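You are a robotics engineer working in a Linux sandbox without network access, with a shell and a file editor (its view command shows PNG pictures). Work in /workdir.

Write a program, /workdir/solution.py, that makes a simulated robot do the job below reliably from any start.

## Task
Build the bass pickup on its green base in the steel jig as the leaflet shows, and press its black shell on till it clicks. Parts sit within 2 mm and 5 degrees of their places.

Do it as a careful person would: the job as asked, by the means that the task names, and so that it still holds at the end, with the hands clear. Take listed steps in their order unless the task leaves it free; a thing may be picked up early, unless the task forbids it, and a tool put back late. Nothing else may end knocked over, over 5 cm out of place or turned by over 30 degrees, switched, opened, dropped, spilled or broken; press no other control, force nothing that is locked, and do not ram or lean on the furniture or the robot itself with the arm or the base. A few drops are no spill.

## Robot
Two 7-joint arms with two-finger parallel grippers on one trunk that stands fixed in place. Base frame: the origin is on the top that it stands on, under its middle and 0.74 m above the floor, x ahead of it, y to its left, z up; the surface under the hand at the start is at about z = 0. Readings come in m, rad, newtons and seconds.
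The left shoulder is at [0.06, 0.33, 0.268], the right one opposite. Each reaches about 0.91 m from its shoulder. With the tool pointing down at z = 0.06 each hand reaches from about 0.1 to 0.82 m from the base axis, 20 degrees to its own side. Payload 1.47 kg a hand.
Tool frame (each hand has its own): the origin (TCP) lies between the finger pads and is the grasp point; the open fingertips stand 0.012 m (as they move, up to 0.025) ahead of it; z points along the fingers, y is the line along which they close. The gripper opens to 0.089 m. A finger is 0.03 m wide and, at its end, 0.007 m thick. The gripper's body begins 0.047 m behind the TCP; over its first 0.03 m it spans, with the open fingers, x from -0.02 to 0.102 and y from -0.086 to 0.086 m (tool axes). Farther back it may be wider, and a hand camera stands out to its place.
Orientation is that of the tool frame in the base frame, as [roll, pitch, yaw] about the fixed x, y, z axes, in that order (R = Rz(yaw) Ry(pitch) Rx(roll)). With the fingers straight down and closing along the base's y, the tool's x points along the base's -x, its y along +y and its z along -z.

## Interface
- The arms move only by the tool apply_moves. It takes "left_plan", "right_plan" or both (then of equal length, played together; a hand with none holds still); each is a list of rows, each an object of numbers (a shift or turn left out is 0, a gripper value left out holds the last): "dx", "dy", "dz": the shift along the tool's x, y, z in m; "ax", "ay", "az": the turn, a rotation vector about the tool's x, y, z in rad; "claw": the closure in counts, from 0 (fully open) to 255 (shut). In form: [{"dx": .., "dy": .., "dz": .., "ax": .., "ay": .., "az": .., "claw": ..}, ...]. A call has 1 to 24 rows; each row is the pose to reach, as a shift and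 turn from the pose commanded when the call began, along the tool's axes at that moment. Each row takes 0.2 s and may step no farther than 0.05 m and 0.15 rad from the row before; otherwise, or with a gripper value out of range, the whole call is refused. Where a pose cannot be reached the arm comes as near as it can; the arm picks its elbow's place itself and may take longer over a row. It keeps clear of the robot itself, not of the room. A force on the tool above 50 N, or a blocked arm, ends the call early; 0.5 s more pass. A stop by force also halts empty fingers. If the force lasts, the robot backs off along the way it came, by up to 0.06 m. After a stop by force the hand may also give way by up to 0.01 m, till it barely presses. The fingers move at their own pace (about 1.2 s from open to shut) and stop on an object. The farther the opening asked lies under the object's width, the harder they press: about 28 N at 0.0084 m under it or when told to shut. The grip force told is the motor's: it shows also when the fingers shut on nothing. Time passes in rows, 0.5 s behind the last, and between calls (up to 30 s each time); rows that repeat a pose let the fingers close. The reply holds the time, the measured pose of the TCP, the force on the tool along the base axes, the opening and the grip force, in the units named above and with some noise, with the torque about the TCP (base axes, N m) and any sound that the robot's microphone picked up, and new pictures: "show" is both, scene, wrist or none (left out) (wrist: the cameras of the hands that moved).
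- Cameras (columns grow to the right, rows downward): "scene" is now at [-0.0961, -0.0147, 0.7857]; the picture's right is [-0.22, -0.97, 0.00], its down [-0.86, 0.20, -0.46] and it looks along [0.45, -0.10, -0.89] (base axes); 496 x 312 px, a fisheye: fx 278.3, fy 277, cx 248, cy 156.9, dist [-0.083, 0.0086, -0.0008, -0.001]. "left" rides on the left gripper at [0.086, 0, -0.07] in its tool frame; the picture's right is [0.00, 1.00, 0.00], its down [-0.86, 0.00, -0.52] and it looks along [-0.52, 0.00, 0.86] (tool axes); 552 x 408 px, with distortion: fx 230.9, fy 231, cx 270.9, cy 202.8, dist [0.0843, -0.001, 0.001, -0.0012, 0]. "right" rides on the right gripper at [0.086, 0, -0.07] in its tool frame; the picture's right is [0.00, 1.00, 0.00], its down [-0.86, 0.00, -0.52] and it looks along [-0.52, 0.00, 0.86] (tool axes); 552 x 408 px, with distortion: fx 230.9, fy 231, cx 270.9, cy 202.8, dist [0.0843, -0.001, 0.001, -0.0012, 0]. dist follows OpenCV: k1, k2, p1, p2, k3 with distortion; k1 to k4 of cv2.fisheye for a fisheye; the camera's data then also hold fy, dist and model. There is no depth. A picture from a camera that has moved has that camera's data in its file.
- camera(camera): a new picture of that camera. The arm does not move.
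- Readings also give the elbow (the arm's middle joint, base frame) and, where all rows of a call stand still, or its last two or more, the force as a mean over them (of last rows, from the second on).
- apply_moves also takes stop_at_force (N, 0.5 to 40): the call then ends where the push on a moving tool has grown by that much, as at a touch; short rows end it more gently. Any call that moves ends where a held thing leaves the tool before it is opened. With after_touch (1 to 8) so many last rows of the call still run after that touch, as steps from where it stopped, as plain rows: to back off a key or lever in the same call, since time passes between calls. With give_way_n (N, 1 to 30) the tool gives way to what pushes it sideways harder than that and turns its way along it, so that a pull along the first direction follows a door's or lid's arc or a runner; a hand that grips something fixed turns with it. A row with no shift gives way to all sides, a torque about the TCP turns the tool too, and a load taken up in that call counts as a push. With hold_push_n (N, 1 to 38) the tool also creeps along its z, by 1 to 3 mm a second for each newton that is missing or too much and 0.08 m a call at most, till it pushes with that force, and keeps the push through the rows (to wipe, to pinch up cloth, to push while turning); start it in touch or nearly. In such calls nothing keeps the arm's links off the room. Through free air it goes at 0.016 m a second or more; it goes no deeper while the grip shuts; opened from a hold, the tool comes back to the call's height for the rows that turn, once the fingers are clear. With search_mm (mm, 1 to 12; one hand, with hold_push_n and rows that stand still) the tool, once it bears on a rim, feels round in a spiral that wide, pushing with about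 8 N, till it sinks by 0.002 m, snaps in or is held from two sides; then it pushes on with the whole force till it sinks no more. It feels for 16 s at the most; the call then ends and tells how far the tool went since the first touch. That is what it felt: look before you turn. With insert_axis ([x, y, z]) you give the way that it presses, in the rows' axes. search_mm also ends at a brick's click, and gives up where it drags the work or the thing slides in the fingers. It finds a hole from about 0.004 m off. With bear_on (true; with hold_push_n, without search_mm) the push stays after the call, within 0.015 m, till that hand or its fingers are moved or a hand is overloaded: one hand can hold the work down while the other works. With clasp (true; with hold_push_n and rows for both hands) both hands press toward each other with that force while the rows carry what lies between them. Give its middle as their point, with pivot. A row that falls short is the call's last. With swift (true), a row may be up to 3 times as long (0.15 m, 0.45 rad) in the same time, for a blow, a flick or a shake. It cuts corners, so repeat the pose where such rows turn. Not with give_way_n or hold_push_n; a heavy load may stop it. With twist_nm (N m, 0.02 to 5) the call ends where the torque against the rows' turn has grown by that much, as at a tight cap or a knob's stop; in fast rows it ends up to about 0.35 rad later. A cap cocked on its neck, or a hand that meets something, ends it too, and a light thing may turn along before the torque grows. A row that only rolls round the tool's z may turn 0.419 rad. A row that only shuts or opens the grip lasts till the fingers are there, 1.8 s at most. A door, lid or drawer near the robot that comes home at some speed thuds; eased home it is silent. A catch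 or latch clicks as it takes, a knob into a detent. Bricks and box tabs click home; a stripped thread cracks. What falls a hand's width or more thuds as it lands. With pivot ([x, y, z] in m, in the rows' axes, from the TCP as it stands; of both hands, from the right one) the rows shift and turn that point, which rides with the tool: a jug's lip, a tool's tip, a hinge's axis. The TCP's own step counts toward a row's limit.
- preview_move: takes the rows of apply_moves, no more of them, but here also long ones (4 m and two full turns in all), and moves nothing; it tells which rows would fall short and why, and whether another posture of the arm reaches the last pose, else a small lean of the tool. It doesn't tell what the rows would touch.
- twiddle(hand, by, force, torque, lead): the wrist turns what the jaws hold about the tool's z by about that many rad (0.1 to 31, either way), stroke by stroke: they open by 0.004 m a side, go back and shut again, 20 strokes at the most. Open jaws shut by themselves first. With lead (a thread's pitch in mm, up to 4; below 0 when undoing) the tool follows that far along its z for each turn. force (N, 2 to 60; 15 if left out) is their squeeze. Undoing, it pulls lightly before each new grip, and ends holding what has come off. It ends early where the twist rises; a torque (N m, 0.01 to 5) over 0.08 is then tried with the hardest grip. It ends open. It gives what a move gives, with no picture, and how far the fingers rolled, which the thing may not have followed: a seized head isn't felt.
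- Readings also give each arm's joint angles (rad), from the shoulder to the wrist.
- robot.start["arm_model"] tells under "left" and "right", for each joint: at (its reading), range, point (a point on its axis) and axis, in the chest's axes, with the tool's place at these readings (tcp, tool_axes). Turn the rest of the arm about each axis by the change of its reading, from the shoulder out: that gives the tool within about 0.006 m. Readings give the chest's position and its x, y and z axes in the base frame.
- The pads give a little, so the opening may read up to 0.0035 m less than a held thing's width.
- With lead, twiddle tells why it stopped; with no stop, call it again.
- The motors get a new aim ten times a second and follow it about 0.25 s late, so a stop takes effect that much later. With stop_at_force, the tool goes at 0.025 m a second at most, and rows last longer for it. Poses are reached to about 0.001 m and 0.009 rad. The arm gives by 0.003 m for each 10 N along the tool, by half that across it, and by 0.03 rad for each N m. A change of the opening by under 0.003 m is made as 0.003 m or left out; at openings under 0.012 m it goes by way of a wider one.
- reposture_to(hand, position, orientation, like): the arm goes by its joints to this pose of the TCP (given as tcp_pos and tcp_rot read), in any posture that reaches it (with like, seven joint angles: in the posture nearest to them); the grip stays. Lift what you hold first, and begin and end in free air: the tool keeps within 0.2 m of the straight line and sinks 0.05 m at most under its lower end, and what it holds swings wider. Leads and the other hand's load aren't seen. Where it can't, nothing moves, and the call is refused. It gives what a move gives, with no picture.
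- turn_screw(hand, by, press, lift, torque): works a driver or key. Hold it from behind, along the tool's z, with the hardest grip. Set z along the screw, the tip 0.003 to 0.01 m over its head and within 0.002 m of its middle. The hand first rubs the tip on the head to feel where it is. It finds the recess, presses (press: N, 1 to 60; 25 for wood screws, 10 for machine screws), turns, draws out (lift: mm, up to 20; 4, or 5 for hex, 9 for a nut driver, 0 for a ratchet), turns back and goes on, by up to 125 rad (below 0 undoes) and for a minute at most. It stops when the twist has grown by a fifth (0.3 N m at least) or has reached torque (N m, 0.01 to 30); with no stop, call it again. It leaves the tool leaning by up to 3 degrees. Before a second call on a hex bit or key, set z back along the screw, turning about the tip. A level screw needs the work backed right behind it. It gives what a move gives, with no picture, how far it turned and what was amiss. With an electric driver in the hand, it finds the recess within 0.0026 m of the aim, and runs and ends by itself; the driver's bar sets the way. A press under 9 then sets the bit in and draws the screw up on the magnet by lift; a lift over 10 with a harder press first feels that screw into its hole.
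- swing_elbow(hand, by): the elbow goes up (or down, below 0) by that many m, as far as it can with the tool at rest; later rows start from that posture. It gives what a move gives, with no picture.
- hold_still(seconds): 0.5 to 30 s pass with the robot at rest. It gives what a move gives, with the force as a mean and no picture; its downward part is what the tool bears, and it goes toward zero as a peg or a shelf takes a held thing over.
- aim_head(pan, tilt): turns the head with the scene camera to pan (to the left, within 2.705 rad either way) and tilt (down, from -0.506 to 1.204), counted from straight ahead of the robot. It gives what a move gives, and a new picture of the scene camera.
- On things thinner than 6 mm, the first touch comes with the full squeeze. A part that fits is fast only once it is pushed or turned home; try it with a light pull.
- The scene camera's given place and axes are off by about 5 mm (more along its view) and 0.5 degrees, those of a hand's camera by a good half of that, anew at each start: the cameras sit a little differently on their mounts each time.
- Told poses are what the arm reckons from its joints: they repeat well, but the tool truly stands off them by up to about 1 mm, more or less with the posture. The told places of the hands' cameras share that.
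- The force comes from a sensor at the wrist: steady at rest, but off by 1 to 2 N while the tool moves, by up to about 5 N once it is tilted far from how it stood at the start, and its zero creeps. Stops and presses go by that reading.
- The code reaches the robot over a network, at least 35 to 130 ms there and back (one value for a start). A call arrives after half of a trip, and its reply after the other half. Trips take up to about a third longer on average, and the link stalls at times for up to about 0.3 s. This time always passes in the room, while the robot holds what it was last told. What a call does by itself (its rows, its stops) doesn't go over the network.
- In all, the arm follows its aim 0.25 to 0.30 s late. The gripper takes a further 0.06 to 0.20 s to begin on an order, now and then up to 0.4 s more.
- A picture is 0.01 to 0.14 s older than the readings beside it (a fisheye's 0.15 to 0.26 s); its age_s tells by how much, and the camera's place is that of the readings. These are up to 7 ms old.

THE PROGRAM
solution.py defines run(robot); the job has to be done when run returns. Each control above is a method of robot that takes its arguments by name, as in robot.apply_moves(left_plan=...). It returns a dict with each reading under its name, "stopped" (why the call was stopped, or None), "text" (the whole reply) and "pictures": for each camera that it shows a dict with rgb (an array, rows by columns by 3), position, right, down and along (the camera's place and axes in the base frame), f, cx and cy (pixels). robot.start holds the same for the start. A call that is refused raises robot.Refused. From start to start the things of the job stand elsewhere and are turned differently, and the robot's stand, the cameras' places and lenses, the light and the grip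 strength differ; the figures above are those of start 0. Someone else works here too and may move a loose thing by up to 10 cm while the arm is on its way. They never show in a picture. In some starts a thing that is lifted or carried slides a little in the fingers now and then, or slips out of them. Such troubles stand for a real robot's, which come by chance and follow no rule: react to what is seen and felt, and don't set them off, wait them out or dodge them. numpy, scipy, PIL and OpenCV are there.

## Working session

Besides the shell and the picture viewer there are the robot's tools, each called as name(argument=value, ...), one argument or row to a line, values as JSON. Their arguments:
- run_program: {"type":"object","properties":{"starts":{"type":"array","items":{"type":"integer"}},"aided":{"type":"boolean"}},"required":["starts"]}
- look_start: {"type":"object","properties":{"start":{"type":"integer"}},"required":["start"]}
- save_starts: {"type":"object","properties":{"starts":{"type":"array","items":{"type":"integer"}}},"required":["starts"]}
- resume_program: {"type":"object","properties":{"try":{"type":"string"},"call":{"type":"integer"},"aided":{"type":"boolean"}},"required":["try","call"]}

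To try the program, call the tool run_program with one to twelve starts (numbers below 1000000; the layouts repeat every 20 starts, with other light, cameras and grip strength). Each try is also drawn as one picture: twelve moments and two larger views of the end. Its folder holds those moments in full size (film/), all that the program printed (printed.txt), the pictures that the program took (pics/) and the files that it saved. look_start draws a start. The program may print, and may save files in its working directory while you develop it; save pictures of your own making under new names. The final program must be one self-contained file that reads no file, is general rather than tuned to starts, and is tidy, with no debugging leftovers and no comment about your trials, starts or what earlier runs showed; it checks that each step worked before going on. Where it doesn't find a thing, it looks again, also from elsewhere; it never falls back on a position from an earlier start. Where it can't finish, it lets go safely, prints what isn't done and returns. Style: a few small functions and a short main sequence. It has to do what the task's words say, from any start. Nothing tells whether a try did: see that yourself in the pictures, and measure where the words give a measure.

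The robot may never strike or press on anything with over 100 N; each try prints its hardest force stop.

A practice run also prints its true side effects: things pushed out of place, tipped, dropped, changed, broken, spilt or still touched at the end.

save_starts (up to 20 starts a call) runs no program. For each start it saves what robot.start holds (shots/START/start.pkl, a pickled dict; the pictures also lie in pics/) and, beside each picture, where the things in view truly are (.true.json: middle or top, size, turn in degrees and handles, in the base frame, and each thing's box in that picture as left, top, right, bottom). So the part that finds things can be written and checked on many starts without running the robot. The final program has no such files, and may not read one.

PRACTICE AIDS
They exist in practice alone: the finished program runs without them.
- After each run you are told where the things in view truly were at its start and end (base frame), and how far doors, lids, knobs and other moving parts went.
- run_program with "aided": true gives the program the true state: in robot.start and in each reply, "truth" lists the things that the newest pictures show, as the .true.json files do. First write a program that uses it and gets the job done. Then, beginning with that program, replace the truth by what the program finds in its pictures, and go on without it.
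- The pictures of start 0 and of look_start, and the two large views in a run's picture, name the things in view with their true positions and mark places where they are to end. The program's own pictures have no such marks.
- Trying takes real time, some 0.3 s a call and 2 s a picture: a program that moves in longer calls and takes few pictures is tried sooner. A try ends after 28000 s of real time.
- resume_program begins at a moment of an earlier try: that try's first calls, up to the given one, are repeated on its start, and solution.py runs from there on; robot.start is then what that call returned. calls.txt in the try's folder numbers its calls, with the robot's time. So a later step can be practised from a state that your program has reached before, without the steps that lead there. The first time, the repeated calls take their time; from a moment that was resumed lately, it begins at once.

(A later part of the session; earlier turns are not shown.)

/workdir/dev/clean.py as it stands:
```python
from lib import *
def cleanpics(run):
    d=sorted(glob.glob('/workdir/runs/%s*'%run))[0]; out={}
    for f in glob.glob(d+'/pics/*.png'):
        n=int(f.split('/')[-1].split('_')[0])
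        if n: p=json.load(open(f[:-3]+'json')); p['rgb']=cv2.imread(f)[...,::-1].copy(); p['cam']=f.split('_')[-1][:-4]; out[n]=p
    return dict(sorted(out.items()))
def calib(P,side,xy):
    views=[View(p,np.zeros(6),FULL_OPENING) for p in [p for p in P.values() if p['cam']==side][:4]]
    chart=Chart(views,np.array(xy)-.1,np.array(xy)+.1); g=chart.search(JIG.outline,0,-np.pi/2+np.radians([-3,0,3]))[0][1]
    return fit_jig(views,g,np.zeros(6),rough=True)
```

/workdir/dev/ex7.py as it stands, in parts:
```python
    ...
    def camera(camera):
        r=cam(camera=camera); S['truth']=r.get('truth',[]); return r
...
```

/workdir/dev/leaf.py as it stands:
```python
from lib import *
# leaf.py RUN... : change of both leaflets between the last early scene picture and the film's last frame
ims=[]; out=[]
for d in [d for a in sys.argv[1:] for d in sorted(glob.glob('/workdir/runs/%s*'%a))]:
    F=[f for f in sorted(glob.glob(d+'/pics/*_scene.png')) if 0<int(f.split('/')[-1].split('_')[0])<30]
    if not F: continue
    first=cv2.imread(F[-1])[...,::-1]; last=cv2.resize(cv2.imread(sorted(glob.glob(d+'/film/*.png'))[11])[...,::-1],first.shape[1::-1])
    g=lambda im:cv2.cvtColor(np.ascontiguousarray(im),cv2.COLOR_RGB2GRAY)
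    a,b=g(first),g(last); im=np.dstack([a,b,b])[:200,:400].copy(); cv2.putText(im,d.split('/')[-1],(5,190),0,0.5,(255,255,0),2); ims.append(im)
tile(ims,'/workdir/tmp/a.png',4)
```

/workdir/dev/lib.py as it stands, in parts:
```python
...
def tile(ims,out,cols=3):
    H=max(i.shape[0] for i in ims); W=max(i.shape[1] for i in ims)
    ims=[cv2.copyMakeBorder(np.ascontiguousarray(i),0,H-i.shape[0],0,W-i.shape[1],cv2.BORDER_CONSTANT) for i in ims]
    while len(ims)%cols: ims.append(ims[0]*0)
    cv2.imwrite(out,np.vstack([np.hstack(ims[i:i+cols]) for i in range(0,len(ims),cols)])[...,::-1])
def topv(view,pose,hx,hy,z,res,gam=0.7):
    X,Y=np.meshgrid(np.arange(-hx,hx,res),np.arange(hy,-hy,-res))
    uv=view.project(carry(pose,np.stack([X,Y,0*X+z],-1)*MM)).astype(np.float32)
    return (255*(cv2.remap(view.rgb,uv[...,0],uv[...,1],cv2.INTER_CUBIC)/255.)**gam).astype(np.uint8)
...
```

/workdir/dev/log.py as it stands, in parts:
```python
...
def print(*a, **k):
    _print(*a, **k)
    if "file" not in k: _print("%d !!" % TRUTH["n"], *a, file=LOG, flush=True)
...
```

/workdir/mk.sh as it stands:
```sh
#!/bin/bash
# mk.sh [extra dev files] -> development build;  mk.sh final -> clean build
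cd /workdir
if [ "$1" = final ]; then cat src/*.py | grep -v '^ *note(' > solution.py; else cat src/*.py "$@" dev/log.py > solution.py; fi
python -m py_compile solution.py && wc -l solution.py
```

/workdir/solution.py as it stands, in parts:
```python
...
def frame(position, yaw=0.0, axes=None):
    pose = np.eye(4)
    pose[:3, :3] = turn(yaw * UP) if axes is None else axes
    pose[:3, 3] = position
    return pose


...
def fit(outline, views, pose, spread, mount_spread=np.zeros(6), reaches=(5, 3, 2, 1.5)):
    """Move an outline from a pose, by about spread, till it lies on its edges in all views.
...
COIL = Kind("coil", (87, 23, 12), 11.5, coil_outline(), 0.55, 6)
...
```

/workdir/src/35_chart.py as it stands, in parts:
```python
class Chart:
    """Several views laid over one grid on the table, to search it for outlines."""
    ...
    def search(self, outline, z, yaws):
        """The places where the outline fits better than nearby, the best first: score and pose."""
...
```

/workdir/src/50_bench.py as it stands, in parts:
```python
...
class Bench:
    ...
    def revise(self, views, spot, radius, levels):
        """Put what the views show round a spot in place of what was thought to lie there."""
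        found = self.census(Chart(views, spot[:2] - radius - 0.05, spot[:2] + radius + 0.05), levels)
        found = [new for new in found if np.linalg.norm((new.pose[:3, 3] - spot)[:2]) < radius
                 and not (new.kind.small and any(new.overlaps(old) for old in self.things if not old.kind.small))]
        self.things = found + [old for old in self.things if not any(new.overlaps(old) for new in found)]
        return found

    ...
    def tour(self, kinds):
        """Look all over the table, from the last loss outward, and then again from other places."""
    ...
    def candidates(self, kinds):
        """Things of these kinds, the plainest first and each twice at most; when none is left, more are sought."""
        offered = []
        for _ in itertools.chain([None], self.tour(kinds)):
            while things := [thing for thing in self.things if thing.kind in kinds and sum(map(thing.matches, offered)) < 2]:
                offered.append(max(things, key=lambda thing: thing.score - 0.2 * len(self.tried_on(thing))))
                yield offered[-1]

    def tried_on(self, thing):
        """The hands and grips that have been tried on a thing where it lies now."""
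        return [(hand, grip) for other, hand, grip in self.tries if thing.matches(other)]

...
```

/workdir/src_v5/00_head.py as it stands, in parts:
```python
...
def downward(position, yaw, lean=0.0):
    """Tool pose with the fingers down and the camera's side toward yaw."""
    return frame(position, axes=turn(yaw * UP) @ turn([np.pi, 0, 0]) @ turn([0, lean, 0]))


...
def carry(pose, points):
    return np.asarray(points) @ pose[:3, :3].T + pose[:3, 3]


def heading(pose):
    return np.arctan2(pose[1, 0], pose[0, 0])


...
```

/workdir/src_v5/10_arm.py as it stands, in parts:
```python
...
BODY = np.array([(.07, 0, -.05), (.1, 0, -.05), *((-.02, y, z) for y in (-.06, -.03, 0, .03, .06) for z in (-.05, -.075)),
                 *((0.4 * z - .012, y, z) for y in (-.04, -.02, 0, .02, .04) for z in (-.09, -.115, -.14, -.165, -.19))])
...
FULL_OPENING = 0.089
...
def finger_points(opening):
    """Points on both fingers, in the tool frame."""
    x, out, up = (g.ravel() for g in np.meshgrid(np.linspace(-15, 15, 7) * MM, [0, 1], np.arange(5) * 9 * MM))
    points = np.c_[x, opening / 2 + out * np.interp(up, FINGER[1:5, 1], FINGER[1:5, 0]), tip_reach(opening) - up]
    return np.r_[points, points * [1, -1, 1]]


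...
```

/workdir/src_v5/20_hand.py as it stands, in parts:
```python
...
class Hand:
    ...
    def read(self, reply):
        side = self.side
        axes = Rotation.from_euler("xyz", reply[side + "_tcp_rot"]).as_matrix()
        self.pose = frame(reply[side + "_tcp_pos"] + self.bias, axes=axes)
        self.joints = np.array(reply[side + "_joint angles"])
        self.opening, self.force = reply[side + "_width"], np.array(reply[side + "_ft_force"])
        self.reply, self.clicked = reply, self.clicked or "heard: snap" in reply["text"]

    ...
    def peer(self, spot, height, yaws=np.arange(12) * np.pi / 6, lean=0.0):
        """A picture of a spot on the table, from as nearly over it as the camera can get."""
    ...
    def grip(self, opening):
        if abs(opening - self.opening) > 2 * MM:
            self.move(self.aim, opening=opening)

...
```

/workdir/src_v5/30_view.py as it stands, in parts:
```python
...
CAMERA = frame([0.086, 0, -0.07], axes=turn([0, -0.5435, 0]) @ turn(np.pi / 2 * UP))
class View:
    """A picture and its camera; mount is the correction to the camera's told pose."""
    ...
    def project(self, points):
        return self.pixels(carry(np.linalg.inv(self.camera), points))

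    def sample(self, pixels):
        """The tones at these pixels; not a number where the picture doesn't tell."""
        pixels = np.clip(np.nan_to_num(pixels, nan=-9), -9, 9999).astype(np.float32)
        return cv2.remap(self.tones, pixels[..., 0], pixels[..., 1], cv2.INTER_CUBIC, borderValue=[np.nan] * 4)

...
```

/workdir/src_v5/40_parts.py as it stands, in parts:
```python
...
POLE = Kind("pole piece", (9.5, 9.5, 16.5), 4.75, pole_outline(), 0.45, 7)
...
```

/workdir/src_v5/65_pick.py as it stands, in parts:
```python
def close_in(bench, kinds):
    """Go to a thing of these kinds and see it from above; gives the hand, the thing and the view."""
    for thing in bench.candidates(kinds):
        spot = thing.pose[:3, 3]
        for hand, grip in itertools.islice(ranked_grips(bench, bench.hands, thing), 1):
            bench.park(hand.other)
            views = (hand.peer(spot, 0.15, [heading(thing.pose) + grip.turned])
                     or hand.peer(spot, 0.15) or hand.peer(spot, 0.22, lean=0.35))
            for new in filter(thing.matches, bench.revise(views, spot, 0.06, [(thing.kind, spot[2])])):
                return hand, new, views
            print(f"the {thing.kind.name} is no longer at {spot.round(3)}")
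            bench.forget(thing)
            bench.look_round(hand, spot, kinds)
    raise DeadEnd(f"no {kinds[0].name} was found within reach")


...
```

View /workdir/tmp/a.png

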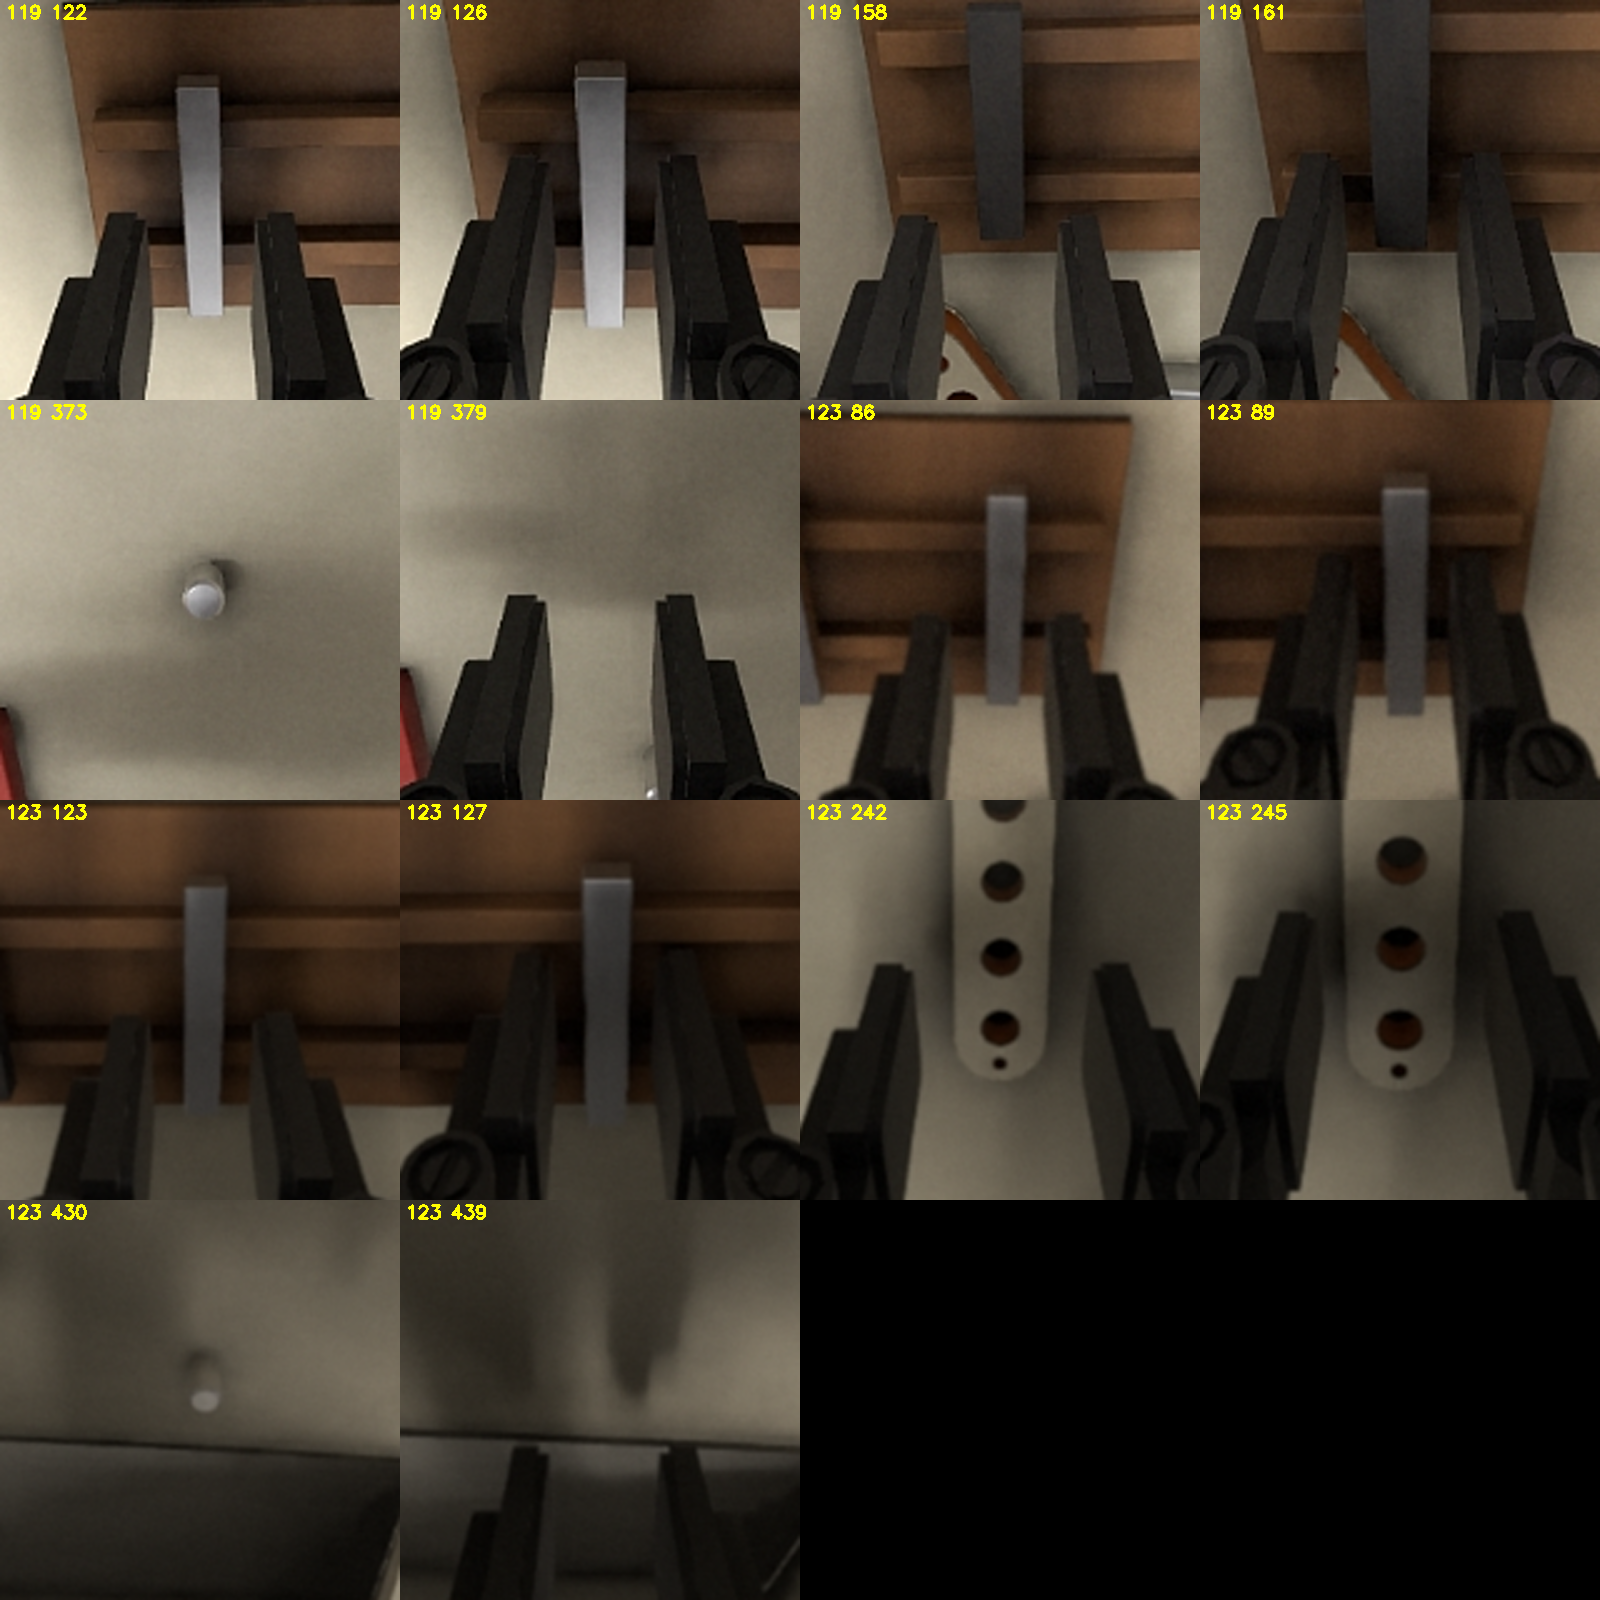

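```bash
cd /workdir/dev && cat > tsteel.py <<'E'
from clean import *
import os
rows=[]
for d in sorted(glob.glob('/workdir/runs/040_start*')+glob.glob('/workdir/runs/034_start*')):
    run=os.path.basename(d); P=cleanpics(run)
    keys=list(P)
    for i,n in enumerate(keys[1:-2],1):
        p=P[n]
        if p['cam']=='scene' or not 0.14<p['position'][2]<0.16: continue
        T=np.array([View(P[k]).told@np.linalg.inv(CAMERA) for k in keys[i:i+3]])
        if not (0.04<T[1,2,3]<0.07 and 0.025<T[2,2,3]<0.04 and np.hypot(*(T[1]-T[2])[:2,3])<0.006): continue
        v=View(p,np.zeros(6),FULL_OPENING); spot=np.r_[T[2,:2,3],0]
        h=Chart([v],spot[:2]-.03,spot[:2]+.03).search(POLE.outline,0,[0])[:1]
        if not h or h[0][0]<0.45: continue
        top=h[0][1][:3,3]+[0,0,.0165]
        tone=v.sample(v.project([[top]]))[0,0]-np.nanmedian(v.tones[::8,::8],(0,1))
        d=v.camera[:3,3]-top
        rows.append((int(run[-3:]),np.hypot(*d[:2])/d[2],h[0][0],*tone[:3]))
R=np.array(rows); np.save('/workdir/tmp/steel.npy',R)
for lo,hi in ((0,.45),(.45,.75),(.75,2)):
    S=R[(R[:,1]>=lo)&(R[:,1]<hi)]
    if len(S): print(lo,hi,len(S),'light pct',np.percentile(S[:,3],[0,5,25,50,75,100]).round(2),'score',np.percentile(S[:,2],[0,5,50]).round(2),'green',np.percentile(S[:,4],[0,100]).round(2),'warm',np.percentile(S[:,5],[0,100]).round(2))
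print(R[np.argsort(R[:,3])[:10]].round(2))
E
python tsteel.py
```

```text
0 0.45 133 light pct [-1.04 -0.76 -0.43  0.03  0.2   0.49] score [0.52 0.67 0.82] green [-0.12 -0.05] warm [-0.22 -0.08]
0.45 0.75 41 light pct [-2.52 -0.69 -0.31 -0.14  0.05  0.78] score [0.49 0.67 0.78] green [-0.14 -0.02] warm [-0.24 -0.07]
0.75 2 22 light pct [-2.37 -1.3  -0.19 -0.04  0.17  0.83] score [0.45 0.52 0.71] green [-0.12  0.  ] warm [-0.22 -0.09]
[[118.     0.54   0.49  -2.52  -0.02  -0.24]
 [123.     1.16   0.45  -2.37  -0.04  -0.22]
 [114.     0.84   0.52  -1.32   0.    -0.16]
 [107.     0.13   0.52  -1.04  -0.09  -0.1 ]
 [111.     0.53   0.67  -0.9   -0.08  -0.09]
 [121.     0.33   0.79  -0.81  -0.09  -0.11]
 [109.     0.34   0.72  -0.81  -0.1   -0.1 ]
 [100.     0.89   0.66  -0.8   -0.12  -0.09]
 [120.     0.86   0.69  -0.8   -0.07  -0.12]
 [116.     0.32   0.73  -0.8   -0.09  -0.11]]
```

```bash
cd /workdir && python - <<'E'
def sub(f,a,b):
    s=open(f).read(); assert s.count(a)==1,(f,a,s.count(a)); open(f,'w').write(s.replace(a,b))
sub('src/65_pick.py','''def close_in(bench, kinds):
''','''def close_looks(hand, spot, yaw):
    """Two looks at a spot, at different slants, as bright steel may mirror the dark hand."""
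    yield hand.peer(spot, 0.15, [yaw]) or hand.peer(spot, 0.15) or hand.peer(spot, 0.22, lean=0.35)
    yield hand.peer(spot, 0.17, lean=0.35)


def close_in(bench, kinds):
''')
sub('src/65_pick.py','''            views = (hand.peer(spot, 0.15, [heading(thing.pose) + grip.turned])
                     or hand.peer(spot, 0.15) or hand.peer(spot, 0.22, lean=0.35))
            for new in filter(thing.matches, bench.revise(views, spot, 0.06, [(thing.kind, spot[2])])):
                return hand, new, views
''','''            for views in close_looks(hand, spot, heading(thing.pose) + grip.turned):
                for new in filter(thing.matches, bench.revise(views, spot, 0.06, [(thing.kind, spot[2])])):
                    return hand, new, views
''')
sub('src/50_bench.py','''        """Things of these kinds, the plainest first and each twice at most; when none is left, more are sought."""
        offered = []
        for _ in itertools.chain([None], self.tour(kinds)):
            while things := [thing for thing in self.things if thing.kind in kinds and sum(map(thing.matches, offered)) < 2]:
''','''        """Things of these kinds, the plainest first and each twice at most; when none is left, more are sought.
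        A small one that has often been tried in vain may be a mere glint, so it waits till more has been searched."""
        def due(thing):
            wait = thing.kind.small * min(5 * (len(self.tried_on(thing)) - 2), 20)
            return thing.kind in kinds and sum(map(thing.matches, offered)) < 2 and looks >= wait

        offered = []
        for looks, _ in enumerate(itertools.chain([None], self.tour(kinds))):
            while things := list(filter(due, self.things)):
''')
E
./mk.sh final; cd dev; python - <<'E'
from lib import *
for lean,h in ((0,.15),(.35,.17),(.35,.2)):
    tool=downward([0,0,0],0,lean); cam=carry(tool,CAMERA[:3,3])
    print(lean,h,(carry(tool,np.r_[finger_points(.089),finger_points(.02),BODY])[:,2].min()-cam[2]+h).round(3))
E
```

```text
1496 solution.py
0 0.15 0.055
0.35 0.17 0.046
0.35 0.2 0.076
```

```bash
cd /workdir && sed -i 's/yield hand.peer(spot, 0.17, lean=0.35)/yield hand.peer(spot, 0.18, lean=0.35)/' src/65_pick.py && ./mk.sh final
```

```text
1496 solution.py
```

run_program(
  starts=[116,124,125,126,127,128,129,130,131,132,133,134],
  aided=false,
)

```text
start 116: the program ran to its end; ended at 1058 s after 644 calls; force stops 0; side effects: none; picture: runs/041_start116/film.png
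truly, at the start (base frame, m): ferrite bar middle [0.213, 0.258, 0.018], turned -72.0 degrees; keeper bar middle [0.265, 0.275, 0.018], turned -72.0 degrees; keeper bar middle [0.317, 0.292, 0.018], turned -72.0 degrees; pickup coil middle [0.165, -0.049, 0.006], turned 124.0 degrees; pickup coil middle [0.275, -0.132, 0.006], turned -73.0 degrees; pole piece middle [0.476, -0.072, 0.008], turned 180.0 degrees; pole piece middle [0.398, 0.014, 0.008], turned 155.0 degrees; pole piece middle [0.306, 0.149, 0.008], turned 167.0 degrees; pole piece middle [0.268, 0.15, 0.008], turned 104.0 degrees; pickup shell middle [0.459, 0.0, 0.011], turned 76.0 degrees; pole stand middle [0.416, -0.16, 0.006], turned -90.0 degrees; leaflet middle [0.619, -0.029, 0.133], turned -87.0 degrees; pickup base middle [0.291, 0.04, 0.023], turned -90.0 degrees; ribbed board middle [0.265, 0.275, 0.007], turned -72.0 degrees; scrap tray middle [0.366, 0.46, 0.014], turned -90.0 degrees
truly, at the end (base frame, m): pickup coil middle [0.28, 0.04, 0.028], turned -90.0 degrees; pickup coil middle [0.303, 0.04, 0.028], turned -90.0 degrees; pole piece middle [0.303, 0.012, 0.03], turned -164.0 degrees; pole piece middle [0.279, 0.012, 0.03], turned -17.0 degrees; pole piece middle [0.303, 0.05, 0.03], turned 158.0 degrees; pole piece middle [0.303, 0.069, 0.03], turned -147.0 degrees; pole piece middle [0.303, 0.031, 0.03], turned 91.0 degrees; pole piece middle [0.28, 0.031, 0.03], turned -16.0 degrees; pickup shell middle [0.291, 0.041, 0.026], turned 90.0 degrees; scrap tray middle [0.366, 0.46, 0.014], turned -90.0 degrees; pole stand middle [0.416, -0.16, 0.006], turned -90.0 degrees; rusty plate middle [0.366, 0.85, 0.019], turned 0.0 degrees; plate rest middle [0.366, 0.85, 0.009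], turned -90.0 degrees; ribbed board middle [0.265, 0.275, 0.007], turned -72.0 degrees
the pole piece is no longer under the hand
the shell is no longer at [0.298 0.266 0.   ]

start 124: the program ran to its end; ended at 915 s after 555 calls; force stops 0; side effects: none; picture: runs/041_start124/film.png
truly, at the start (base frame, m): ferrite bar middle [0.274, 0.149, 0.018], turned -108.0 degrees; keeper bar middle [0.327, 0.132, 0.018], turned -108.0 degrees; keeper bar middle [0.379, 0.116, 0.018], turned -108.0 degrees; pickup coil middle [0.234, -0.168, 0.006], turned -4.0 degrees; pickup coil middle [0.132, 0.004, 0.006], turned -76.0 degrees; pole piece middle [0.466, -0.355, 0.008], turned 15.0 degrees; pole piece middle [0.459, -0.452, 0.008], turned -163.0 degrees; pole piece middle [0.336, -0.158, 0.008], turned 41.0 degrees; pole piece middle [0.239, -0.236, 0.008], turned -118.0 degrees; pole piece middle [0.419, 0.027, 0.008], turned 178.0 degrees; pole piece middle [0.317, -0.214, 0.008], turned -159.0 degrees; pickup shell middle [0.385, -0.061, 0.011], turned -91.0 degrees; leaflet middle [0.623, -0.068, 0.133], turned -89.0 degrees; pole stand middle [0.416, -0.26, 0.006], turned -90.0 degrees; pickup base middle [0.291, -0.06, 0.023], turned -90.0 degrees; ribbed board middle [0.327, 0.132, 0.007], turned -108.0 degrees
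truly, at the end (base frame, m): ferrite bar middle [0.292, -0.059, 0.018], turned -90.0 degrees; keeper bar middle [0.28, -0.059, 0.018], turned -90.0 degrees; pickup coil middle [0.304, -0.059, 0.028], turned -90.0 degrees; pickup coil middle [0.279, -0.059, 0.028], turned 90.0 degrees; pole piece middle [0.28, -0.069, 0.03], turned -136.0 degrees; pole piece middle [0.304, -0.031, 0.03], turned 77.0 degrees; pole piece middle [0.28, -0.05, 0.03], turned 105.0 degrees; pickup shell middle [0.292, -0.059, 0.026], turned -90.0 degrees; chrome plate middle [0.366, 0.56, 0.035], turned -90.0 degrees; rusty plate middle [0.366, 0.75, 0.019], turned 0.0 degrees; pole stand middle [0.416, -0.26, 0.006], turned -90.0 degrees; plate rest middle [0.366, 0.75, 0.009], turned -90.0 degrees; scrap tray middle [0.366, 0.36, 0.014], turned -90.0 degrees; leaflet middle [0.623, -0.068, 0.133], turned -89.0 degrees

start 125: the program ran to its end; ended at 1051 s after 627 calls; force stops 0; side effects: none; picture: runs/041_start125/film.png
truly, at the start (base frame, m): ferrite bar middle [0.176, 0.283, 0.018], turned -119.0 degrees; keeper bar middle [0.224, 0.256, 0.018], turned -119.0 degrees; keeper bar middle [0.272, 0.229, 0.018], turned -119.0 degrees; pickup coil middle [0.102, -0.046, 0.006], turned 59.0 degrees; pickup coil middle [0.249, -0.177, 0.006], turned 15.0 degrees; pole piece middle [0.253, -0.1, 0.008], turned -173.0 degrees; pole piece middle [0.338, -0.019, 0.008], turned -127.0 degrees; pole piece middle [0.346, -0.266, 0.008], turned 49.0 degrees; pole piece middle [0.244, -0.067, 0.008], turned 84.0 degrees; pickup shell middle [0.385, 0.076, 0.011], turned 136.0 degrees; scrap tray middle [0.316, 0.46, 0.014], turned -90.0 degrees; leaflet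 middle [0.567, 0.012, 0.133], turned -89.0 degrees; dome knob middle [0.316, 0.608, 0.053], turned -90.0 degrees; knurled nut middle [0.316, 0.608, 0.039], turned -90.0 degrees; ribbed board middle [0.224, 0.256, 0.007], turned -119.0 degrees; pole stand middle [0.366, -0.16, 0.006], turned -90.0 degrees
truly, at the end (base frame, m): pickup coil middle [0.252, 0.041, 0.028], turned 90.0 degrees; pickup coil middle [0.229, 0.041, 0.028], turned -90.0 degrees; pole piece middle [0.229, 0.05, 0.03], turned -108.0 degrees; pole piece middle [0.229, 0.031, 0.03], turned -47.0 degrees; pole piece middle [0.229, 0.012, 0.03], turned 133.0 degrees; pole piece middle [0.252, 0.069, 0.03], turned 133.0 degrees; pole piece middle [0.252, 0.05, 0.03], turned 166.0 degrees; pole piece middle [0.253, 0.012, 0.03], turned -2.0 degrees; pickup shell middle [0.241, 0.041, 0.026], turned 90.0 degrees; chrome plate middle [0.316, 0.66, 0.035], turned -90.0 degrees; scrap tray middle [0.316, 0.46, 0.014], turned -90.0 degrees; rusty plate middle [0.316, 0.85, 0.019], turned 0.0 degrees; plate rest middle [0.316, 0.85, 0.009], turned -90.0 degrees; pole stand middle [0.366, -0.16, 0.006], turned -90.0 degrees; leaflet middle [0.589, 0.66, 0.133], turned -90.0 degrees
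the pole piece is no longer at [0.125 0.068 0.   ]

start 126: the program ran to its end; ended at 926 s after 537 calls; force stops 0; side effects: none; picture: runs/041_start126/film.png
truly, at the start (base frame, m): ferrite bar middle [0.309, 0.161, 0.018], turned -78.0 degrees; keeper bar middle [0.363, 0.173, 0.018], turned -78.0 degrees; keeper bar middle [0.417, 0.184, 0.018], turned -78.0 degrees; pickup coil middle [0.279, -0.215, 0.006], turned 77.0 degrees; pickup coil middle [0.189, -0.084, 0.006], turned -122.0 degrees; pole piece middle [0.305, -0.315, 0.008], turned -75.0 degrees; pole piece middle [0.297, -0.135, 0.008], turned 176.0 degrees; pole piece middle [0.357, -0.117, 0.008], turned -50.0 degrees; pole piece middle [0.364, -0.027, 0.008], turned 24.0 degrees; pole piece middle [0.467, -0.33, 0.008], turned -110.0 degrees; pickup shell middle [0.421, -0.006, 0.011], turned 103.0 degrees; leaflet middle [0.599, -0.053, 0.133], turned -96.0 degrees; pickup base middle [0.291, -0.01, 0.023], turned -90.0 degrees; ribbed board middle [0.363, 0.173, 0.007], turned -78.0 degrees; pole stand middle [0.416, -0.21, 0.006], turned -90.0 degrees
truly, at the end (base frame, m): ferrite bar middle [0.292, -0.01, 0.018], turned 90.0 degrees; keeper bar middle [0.304, -0.01, 0.018], turned 90.0 degrees; keeper bar middle [0.28, -0.01, 0.018], turned 90.0 degrees; pickup coil middle [0.28, -0.01, 0.028], turned -90.0 degrees; pole piece middle [0.28, -0.02, 0.03], turned -76.0 degrees; pole piece middle [0.304, -0.02, 0.03], turned 45.0 degrees; pole piece middle [0.304, 0.018, 0.03], turned 110.0 degrees; pickup shell middle [0.292, -0.01, 0.026], turned -90.0 degrees; chrome plate middle [0.366, 0.61, 0.035], turned -90.0 degrees; rusty plate middle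 [0.366, 0.8, 0.019], turned 0.0 degrees; pole stand middle [0.416, -0.21, 0.006], turned -90.0 degrees; scrap tray middle [0.366, 0.41, 0.014], turned -90.0 degrees; leaflet middle [0.599, -0.053, 0.133], turned -96.0 degrees

start 127: the program ran to its end; ended at 1065 s after 613 calls; force stops 0; side effects: none; picture: runs/041_start127/film.png
truly, at the start (base frame, m): ferrite bar middle [0.262, 0.15, 0.018], turned -82.0 degrees; keeper bar middle [0.316, 0.158, 0.018], turned -82.0 degrees; keeper bar middle [0.371, 0.165, 0.018], turned -82.0 degrees; pickup coil middle [0.438, -0.078, 0.006], turned -7.0 degrees; pickup coil middle [0.413, 0.046, 0.006], turned 14.0 degrees; pole piece middle [0.482, -0.181, 0.008], turned -103.0 degrees; pole piece middle [0.483, 0.067, 0.008], turned 116.0 degrees; pole piece middle [0.238, -0.094, 0.008], turned 104.0 degrees; pole piece middle [0.367, -0.049, 0.008], turned -31.0 degrees; pole piece middle [0.322, -0.268, 0.008], turned -11.0 degrees; pickup shell middle [0.251, -0.174, 0.011], turned 42.0 degrees; pole stand middle [0.416, -0.21, 0.006], turned -90.0 degrees; pickup base middle [0.291, -0.01, 0.023], turned -90.0 degrees; ribbed board middle [0.316, 0.158, 0.007], turned -82.0 degrees; leaflet middle [0.619, -0.031, 0.133], turned -88.0 degrees
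truly, at the end (base frame, m): pickup shell middle [0.292, -0.009, 0.026], turned 90.0 degrees; pole stand middle [0.416, -0.21, 0.006], turned -90.0 degrees; scrap tray middle [0.366, 0.41, 0.014], turned -90.0 degrees

start 128: the program ran to its end; ended at 817 s after 533 calls; force stops 0; side effects: none; picture: runs/041_start128/film.png
truly, at the start (base frame, m): ferrite bar middle [0.241, 0.278, 0.018], turned -117.0 degrees; keeper bar middle [0.29, 0.254, 0.018], turned -117.0 degrees; keeper bar middle [0.339, 0.229, 0.018], turned -117.0 degrees; pickup coil middle [0.136, -0.002, 0.006], turned -85.0 degrees; pickup coil middle [0.264, -0.21, 0.006], turned -165.0 degrees; pole piece middle [0.356, -0.092, 0.008], turned 33.0 degrees; pole piece middle [0.331, -0.126, 0.008], turned -52.0 degrees; pole piece middle [0.352, -0.243, 0.008], turned -10.0 degrees; pole piece middle [0.481, -0.172, 0.008], turned 105.0 degrees; pole piece middle [0.486, -0.247, 0.008], turned -94.0 degrees; pickup shell middle [0.439, -0.006, 0.011], turned -30.0 degrees; leaflet middle [0.62, 0.103, 0.133], turned -87.0 degrees; ribbed board middle [0.29, 0.254, 0.007], turned -117.0 degrees; pole stand middle [0.416, -0.16, 0.006], turned -90.0 degrees; pickup base middle [0.291, 0.04, 0.023], turned -90.0 degrees; scrap tray middle [0.366, 0.46, 0.014], turned -90.0 degrees
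truly, at the end (base frame, m): keeper bar middle [0.28, 0.041, 0.018], turned -90.0 degrees; keeper bar middle [0.304, 0.041, 0.018], turned 90.0 degrees; pole piece middle [0.28, 0.031, 0.03], turned -179.0 degrees; pole piece middle [0.303, 0.05, 0.03], turned 84.0 degrees; pickup shell middle [0.291, 0.041, 0.026], turned -89.0 degrees; scrap tray middle [0.366, 0.46, 0.014], turned -90.0 degrees; pole stand middle [0.416, -0.16, 0.006], turned -90.0 degrees; rusty plate middle [0.366, 0.85, 0.019], turned 0.0 degrees

start 129: the program ran to its end; ended at 927 s after 567 calls; force stops 0; side effects: none; picture: runs/041_start129/film.png
truly, at the start (base frame, m): ferrite bar middle [0.219, 0.189, 0.018], turned -105.0 degrees; keeper bar middle [0.273, 0.175, 0.018], turned -105.0 degrees; keeper bar middle [0.326, 0.161, 0.018], turned -105.0 degrees; pickup coil middle [0.17, -0.053, 0.006], turned -24.0 degrees; pickup coil middle [0.418, -0.379, 0.006], turned -6.0 degrees; pole piece middle [0.403, 0.035, 0.008], turned -56.0 degrees; pole piece middle [0.297, -0.2, 0.008], turned -34.0 degrees; pole piece middle [0.427, -0.094, 0.008], turned 44.0 degrees; pole piece middle [0.415, -0.039, 0.008], turned -41.0 degrees; pole piece middle [0.537, -0.236, 0.008], turned 113.0 degrees; pole piece middle [0.337, -0.146, 0.008], turned 3.0 degrees; pole piece middle [0.385, -0.019, 0.008], turned -136.0 degrees; pole piece middle [0.366, 0.022, 0.008], turned 77.0 degrees; pickup shell middle [0.172, -0.235, 0.011], turned 34.0 degrees; pole stand middle [0.416, -0.26, 0.006], turned -90.0 degrees; leaflet middle [0.618, 0.014, 0.133], turned -92.0 degrees
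truly, at the end (base frame, m): ferrite bar middle [0.292, -0.059, 0.018], turned -90.0 degrees; keeper bar middle [0.304, -0.059, 0.018], turned -90.0 degrees; keeper bar middle [0.28, -0.059, 0.018], turned 90.0 degrees; pickup coil middle [0.304, -0.059, 0.028], turned 90.0 degrees; pickup coil middle [0.28, -0.059, 0.028], turned 90.0 degrees; pole piece middle [0.28, -0.068, 0.03], turned -134.0 degrees; pole piece middle [0.28, -0.049, 0.03], turned 88.0 degrees; pole piece middle [0.304, -0.031, 0.03], turned -17.0 degrees; pole piece middle [0.304, -0.05, 0.03], turned -93.0 degrees; pole piece middle [0.28, -0.03, 0.03], turned 124.0 degrees; pickup shell middle [0.292, -0.059, 0.026], turned 90.0 degrees; chrome plate middle [0.366, 0.56, 0.035], turned -90.0 degrees; rusty plate middle [0.366, 0.75, 0.019], turned 0.0 degrees; pole stand middle [0.416, -0.26, 0.006], turned -90.0 degrees; scrap tray middle [0.366, 0.36, 0.014], turned -90.0 degrees
the pole piece is no longer under the hand

start 130: the program ran to its end; ended at 983 s after 562 calls; force stops 0; side effects: none; picture: runs/041_start130/film.png
truly, at the start (base frame, m): ferrite bar middle [0.294, 0.215, 0.018], turned -73.0 degrees; keeper bar middle [0.346, 0.231, 0.018], turned -73.0 degrees; keeper bar middle [0.399, 0.247, 0.018], turned -73.0 degrees; pickup coil middle [0.409, 0.021, 0.006], turned 157.0 degrees; pickup coil middle [0.163, -0.08, 0.006], turned -91.0 degrees; pole piece middle [0.508, -0.222, 0.008], turned -161.0 degrees; pole piece middle [0.304, -0.07, 0.008], turned -103.0 degrees; pole piece middle [0.478, -0.211, 0.008], turned -74.0 degrees; pole piece middle [0.373, -0.042, 0.008], turned -18.0 degrees; pole piece middle [0.514,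 -0.177, 0.008], turned 29.0 degrees; pickup shell middle [0.163, 0.03, 0.011], turned 106.0 degrees; pole stand middle [0.416, -0.16, 0.006], turned -90.0 degrees; leaflet middle [0.601, 0.083, 0.133], turned -99.0 degrees; pickup base middle [0.291, 0.04, 0.023], turned -90.0 degrees; ribbed board middle [0.346, 0.231, 0.007], turned -73.0 degrees
truly, at the end (base frame, m): pickup coil middle [0.303, 0.041, 0.028], turned 90.0 degrees; pickup coil middle [0.279, 0.041, 0.028], turned 90.0 degrees; pole piece middle [0.279, 0.069, 0.03], turned 42.0 degrees; pole piece middle [0.279, 0.012, 0.03], turned -2.0 degrees; pole piece middle [0.302, 0.069, 0.03], turned -15.0 degrees; pole piece middle [0.28, 0.031, 0.03], turned -163.0 degrees; pole piece middle [0.303, 0.05, 0.03], turned 44.0 degrees; pole piece middle [0.303, 0.031, 0.03], turned 55.0 degrees; pickup shell middle [0.291, 0.041, 0.026], turned -90.0 degrees; scrap tray middle [0.366, 0.46, 0.014], turned -90.0 degrees; pole stand middle [0.416, -0.16, 0.006], turned -90.0 degrees; rusty plate middle [0.366, 0.85, 0.019], turned 0.0 degrees; plate rest middle [0.366, 0.85, 0.009], turned -90.0 degrees

start 131: the program ran to its end; ended at 1551 s after 904 calls; force stops 0; side effects: none; picture: runs/041_start131/film.png
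truly, at the start (base frame, m): ferrite bar middle [0.268, 0.154, 0.018], turned -100.0 degrees; keeper bar middle [0.322, 0.145, 0.018], turned -100.0 degrees; keeper bar middle [0.376, 0.135, 0.018], turned -100.0 degrees; pickup coil middle [0.169, -0.055, 0.006], turned -4.0 degrees; pickup coil middle [0.288, -0.202, 0.006], turned -68.0 degrees; pole piece middle [0.357, -0.031, 0.008], turned 138.0 degrees; pole piece middle [0.314, -0.339, 0.008], turned -114.0 degrees; pole piece middle [0.471, -0.031, 0.008], turned -162.0 degrees; pole piece middle [0.308, -0.28, 0.008], turned -143.0 degrees; pole piece middle [0.354, -0.186, 0.008], turned -36.0 degrees; pickup shell middle [0.385, 0.293, 0.011], turned 175.0 degrees; pole stand middle [0.416, -0.21, 0.006], turned -90.0 degrees; pickup base middle [0.291, -0.01, 0.023], turned -90.0 degrees; leaflet middle [0.616, -0.068, 0.133], turned -88.0 degrees; ribbed board middle [0.322, 0.145, 0.007], turned -100.0 degrees
truly, at the end (base frame, m): pickup coil middle [0.28, -0.009, 0.028], turned 90.0 degrees; pickup coil middle [0.303, -0.009, 0.028], turned 90.0 degrees; pole piece middle [0.28, -0.018, 0.03], turned -136.0 degrees; pole piece middle [0.28, 0.0, 0.03], turned 15.0 degrees; pole piece middle [0.303, -0.018, 0.03], turned 130.0 degrees; pole piece middle [0.303, 0.001, 0.03], turned 73.0 degrees; pickup shell middle [0.291, -0.009, 0.026], turned 91.0 degrees; rusty plate middle [0.366, 0.8, 0.019], turned 0.0 degrees; pole stand middle [0.416, -0.21, 0.006], turned -90.0 degrees; scrap tray middle [0.366, 0.41, 0.014], turned -90.0 degrees; leaflet middle [0.616, -0.068, 0.133], turned -88.0 degrees
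the keeper bar is not in the fingers
the keeper bar is not in the fingers
the fingers met something beside the keeper bar on its edge
the keeper bar is not in the fingers
the keeper bar is not in the fingers
the shell is no longer at [0.385 0.292 0.   ]
the shell is no longer at [0.352 0.119 0.   ]

start 132: the program ran to its end; ended at 1030 s after 638 calls; force stops 0; side effects: none; picture: runs/041_start132/film.png
truly, at the start (base frame, m): ferrite bar middle [0.198, 0.291, 0.018], turned -111.0 degrees; keeper bar middle [0.25, 0.271, 0.018], turned -111.0 degrees; keeper bar middle [0.301, 0.251, 0.018], turned -111.0 degrees; pickup coil middle [0.206, -0.126, 0.006], turned -122.0 degrees; pickup coil middle [0.157, -0.276, 0.006], turned 8.0 degrees; pole piece middle [0.317, 0.155, 0.008], turned -2.0 degrees; pole piece middle [0.354, 0.019, 0.008], turned 168.0 degrees; pole piece middle [0.191, -0.051, 0.008], turned 7.0 degrees; pole piece middle [0.291, 0.154, 0.008], turned -79.0 degrees; pole piece middle [0.309, -0.294, 0.008], turned 124.0 degrees; pole piece middle [0.282, -0.122, 0.008], turned -135.0 degrees; pole piece middle [0.245, -0.324, 0.008], turned 28.0 degrees; pole piece middle [0.341, -0.235, 0.008], turned -155.0 degrees; pickup shell middle [0.45, 0.006, 0.011], turned 152.0 degrees; pickup base middle [0.291, 0.04, 0.023], turned -90.0 degrees; leaflet middle [0.628, -0.051, 0.133], turned -89.0 degrees
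truly, at the end (base frame, m): ferrite bar middle [0.292, 0.041, 0.018], turned -90.0 degrees; keeper bar middle [0.28, 0.041, 0.018], turned -90.0 degrees; keeper bar middle [0.304, 0.041, 0.018], turned -90.0 degrees; pickup coil middle [0.28, 0.04, 0.028], turned 90.0 degrees; pole piece middle [0.303, 0.05, 0.03], turned 74.0 degrees; pole piece middle [0.28, 0.012, 0.03], turned 106.0 degrees; pole piece middle [0.28, 0.031, 0.03], turned -164.0 degrees; pickup shell middle [0.291, 0.04, 0.026], turned 90.0 degrees; scrap tray middle [0.366, 0.46, 0.014], turned -90.0 degrees; pole stand middle [0.416, -0.16, 0.006], turned -90.0 degrees; rusty plate middle [0.366, 0.85, 0.019], turned 0.0 degrees; plate rest middle [0.366, 0.85, 0.009], turned -90.0 degrees; ribbed board middle [0.25, 0.271, 0.007], turned -111.0 degrees
the coil has shifted in the fingers
the pole piece is no longer at [ 0.308 -0.294  0.   ]

start 133: the program ran to its end; ended at 979 s after 568 calls; force stops 0; side effects: none; picture: runs/041_start133/film.png
truly, at the start (base frame, m): ferrite bar middle [0.169, 0.236, 0.018], turned -106.0 degrees; keeper bar middle [0.222, 0.221, 0.018], turned -106.0 degrees; keeper bar middle [0.275, 0.206, 0.018], turned -106.0 degrees; pickup coil middle [0.109, -0.01, 0.006], turned -5.0 degrees; pickup coil middle [0.326, -0.092, 0.006], turned -170.0 degrees; pole piece middle [0.293, -0.265, 0.008], turned 113.0 degrees; pole piece middle [0.343, 0.033, 0.008], turned 138.0 degrees; pole piece middle [0.359, 0.178, 0.008], turned 68.0 degrees; pole piece middle [0.27, -0.151, 0.008], turned 93.0 degrees; pole piece middle [0.227, -0.334, 0.008], turned 130.0 degrees; pickup shell middle [0.399, 0.037, 0.011], turned -99.0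 degrees; scrap tray middle [0.316, 0.41, 0.014], turned -90.0 degrees; ribbed board middle [0.222, 0.221, 0.007], turned -106.0 degrees; leaflet middle [0.564, -0.013, 0.133], turned -85.0 degrees; pole stand middle [0.366, -0.21, 0.006], turned -90.0 degrees; pickup base middle [0.241, -0.01, 0.023], turned -90.0 degrees
truly, at the end (base frame, m): keeper bar middle [0.253, -0.009, 0.018], turned 90.0 degrees; keeper bar middle [0.229, -0.009, 0.018], turned -90.0 degrees; pickup coil middle [0.252, -0.01, 0.028], turned 90.0 degrees; pickup coil middle [0.229, -0.01, 0.028], turned -90.0 degrees; pole piece middle [0.229, 0.0, 0.03], turned -115.0 degrees; pole piece middle [0.253, 0.019, 0.03], turned -75.0 degrees; pole piece middle [0.229, 0.019, 0.03], turned -134.0 degrees; pole piece middle [0.229, -0.038, 0.03], turned -42.0 degrees; pickup shell middle [0.241, -0.01, 0.026], turned -91.0 degrees; scrap tray middle [0.316, 0.41, 0.014], turned -90.0 degrees; pole stand middle [0.366, -0.21, 0.006], turned -90.0 degrees; leaflet middle [0.589, 0.61, 0.133], turned -90.0 degrees

start 134: the program ran to its end; ended at 1058 s after 633 calls; force stops 0; side effects: none; picture: runs/041_start134/film.png
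truly, at the start (base frame, m): ferrite bar middle [0.327, 0.225, 0.018], turned -68.0 degrees; keeper bar middle [0.378, 0.246, 0.018], turned -68.0 degrees; keeper bar middle [0.429, 0.266, 0.018], turned -68.0 degrees; pickup coil middle [0.163, 0.082, 0.006], turned 1.0 degrees; pickup coil middle [0.181, 0.152, 0.006], turned -152.0 degrees; pole piece middle [0.231, -0.072, 0.008], turned 49.0 degrees; pole piece middle [0.359, -0.089, 0.008], turned -7.0 degrees; pole piece middle [0.265, -0.107, 0.008], turned 15.0 degrees; pole piece middle [0.257, -0.165, 0.008], turned -47.0 degrees; pole piece middle [0.446, 0.044, 0.008], turned -71.0 degrees; pole piece middle [0.398, 0.149, 0.008], turned -89.0 degrees; pole piece middle [0.39, -0.024, 0.008], turned -104.0 degrees; pole piece middle [0.292, -0.246, 0.008], turned 163.0 degrees; pickup shell middle [0.169, -0.056, 0.011], turned 70.0 degrees; pole stand middle [0.416, -0.16, 0.006], turned -90.0 degrees; ribbed board middle [0.378, 0.246, 0.007], turned -68.0 degrees
truly, at the end (base frame, m): pickup coil middle [0.28, 0.041, 0.028], turned 90.0 degrees; pickup coil middle [0.303, 0.041, 0.028], turned -90.0 degrees; pole piece middle [0.303, 0.031, 0.03], turned -74.0 degrees; pole piece middle [0.303, 0.05, 0.03], turned 103.0 degrees; pole piece middle [0.28, 0.031, 0.03], turned 57.0 degrees; pole piece middle [0.304, 0.012, 0.03], turned -46.0 degrees; pole piece middle [0.279, 0.012, 0.03], turned -58.0 degrees; pole piece middle [0.303, 0.069, 0.03], turned -74.0 degrees; pickup shell middle [0.291, 0.041, 0.026], turned 89.0 degrees; scrap tray middle [0.366, 0.46, 0.014], turned -90.0 degrees; pole stand middle [0.416, -0.16, 0.006], turned -90.0 degrees; rusty plate middle [0.366, 0.85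, 0.019], turned 0.0 degrees; plate rest middle [0.366, 0.85, 0.009], turned -90.0 degrees
the coil is not in the fingers
the pole piece is not in the fingers
```

```bash
cd /workdir && cp solution.py tmp/solution_041.py && cd dev && python leaf.py 041 && cp /workdir/tmp/a.png /workdir/tmp/b.png && cat > ends.py <<'E'
from clean import *
import os
# ends.py RUN: per try, the jig from above after the bars, before the shell and at the end
ims=[]
for d in sorted(glob.glob('/workdir/runs/%s_start*'%sys.argv[1])):
    run=os.path.basename(d); P=cleanpics(run)
    R=[p for p in P.values() if p['cam']=='right']; V=[View(p) for p in R[:4]]
    T=[View(p).told@np.linalg.inv(CAMERA) for p in R[:4]]
    met,jig,mount=calib(P,'right',T[3][:2,3])
    goal=carry(frame(jig[:3,3],heading(jig)+np.pi),[-.04,0,.08])
    tops=[]
    for p in R[4:]:
        v=View(p,mount); t=v.told@np.linalg.inv(CAMERA)
        if np.linalg.norm(t[:3,3]-goal)<0.004: tops.append(v)
    def score(v,o,z): 
        return np.mean([fit(o,[v],jig@frame([0,y,z]),[1e-4]*6,reaches=(2,))[1] for y in (-.012,.012)])
    coil=[max(fit(COIL.outline,[v],jig@frame([0,y,.0215]),[5e-4]*3+[1e-3]*3,reaches=(2,))[1] for y in (-.012,.012)) for v in tops]
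    first=next(i for i,c in enumerate(coil) if c>0.5)
    dark=[np.median(topv(v,jig,40,20,36,1)) /np.median(v.rgb) for v in tops]
    last=max(i for i,c in enumerate(coil) if c>0.3 and dark[i]>0.8) 
    row=[topv(tops[i],jig,55,34,z,0.42) for i,z in ((first-1,21),(last,34),(-1,37))]
    im=np.ascontiguousarray(np.hstack(row)); cv2.putText(im,run[-3:],(5,18),0,0.6,(255,255,0),2); ims.append(im)
tile(ims,'/workdir/tmp/a.png',2)
E
python ends.py 041
```

```text
(no output)
```

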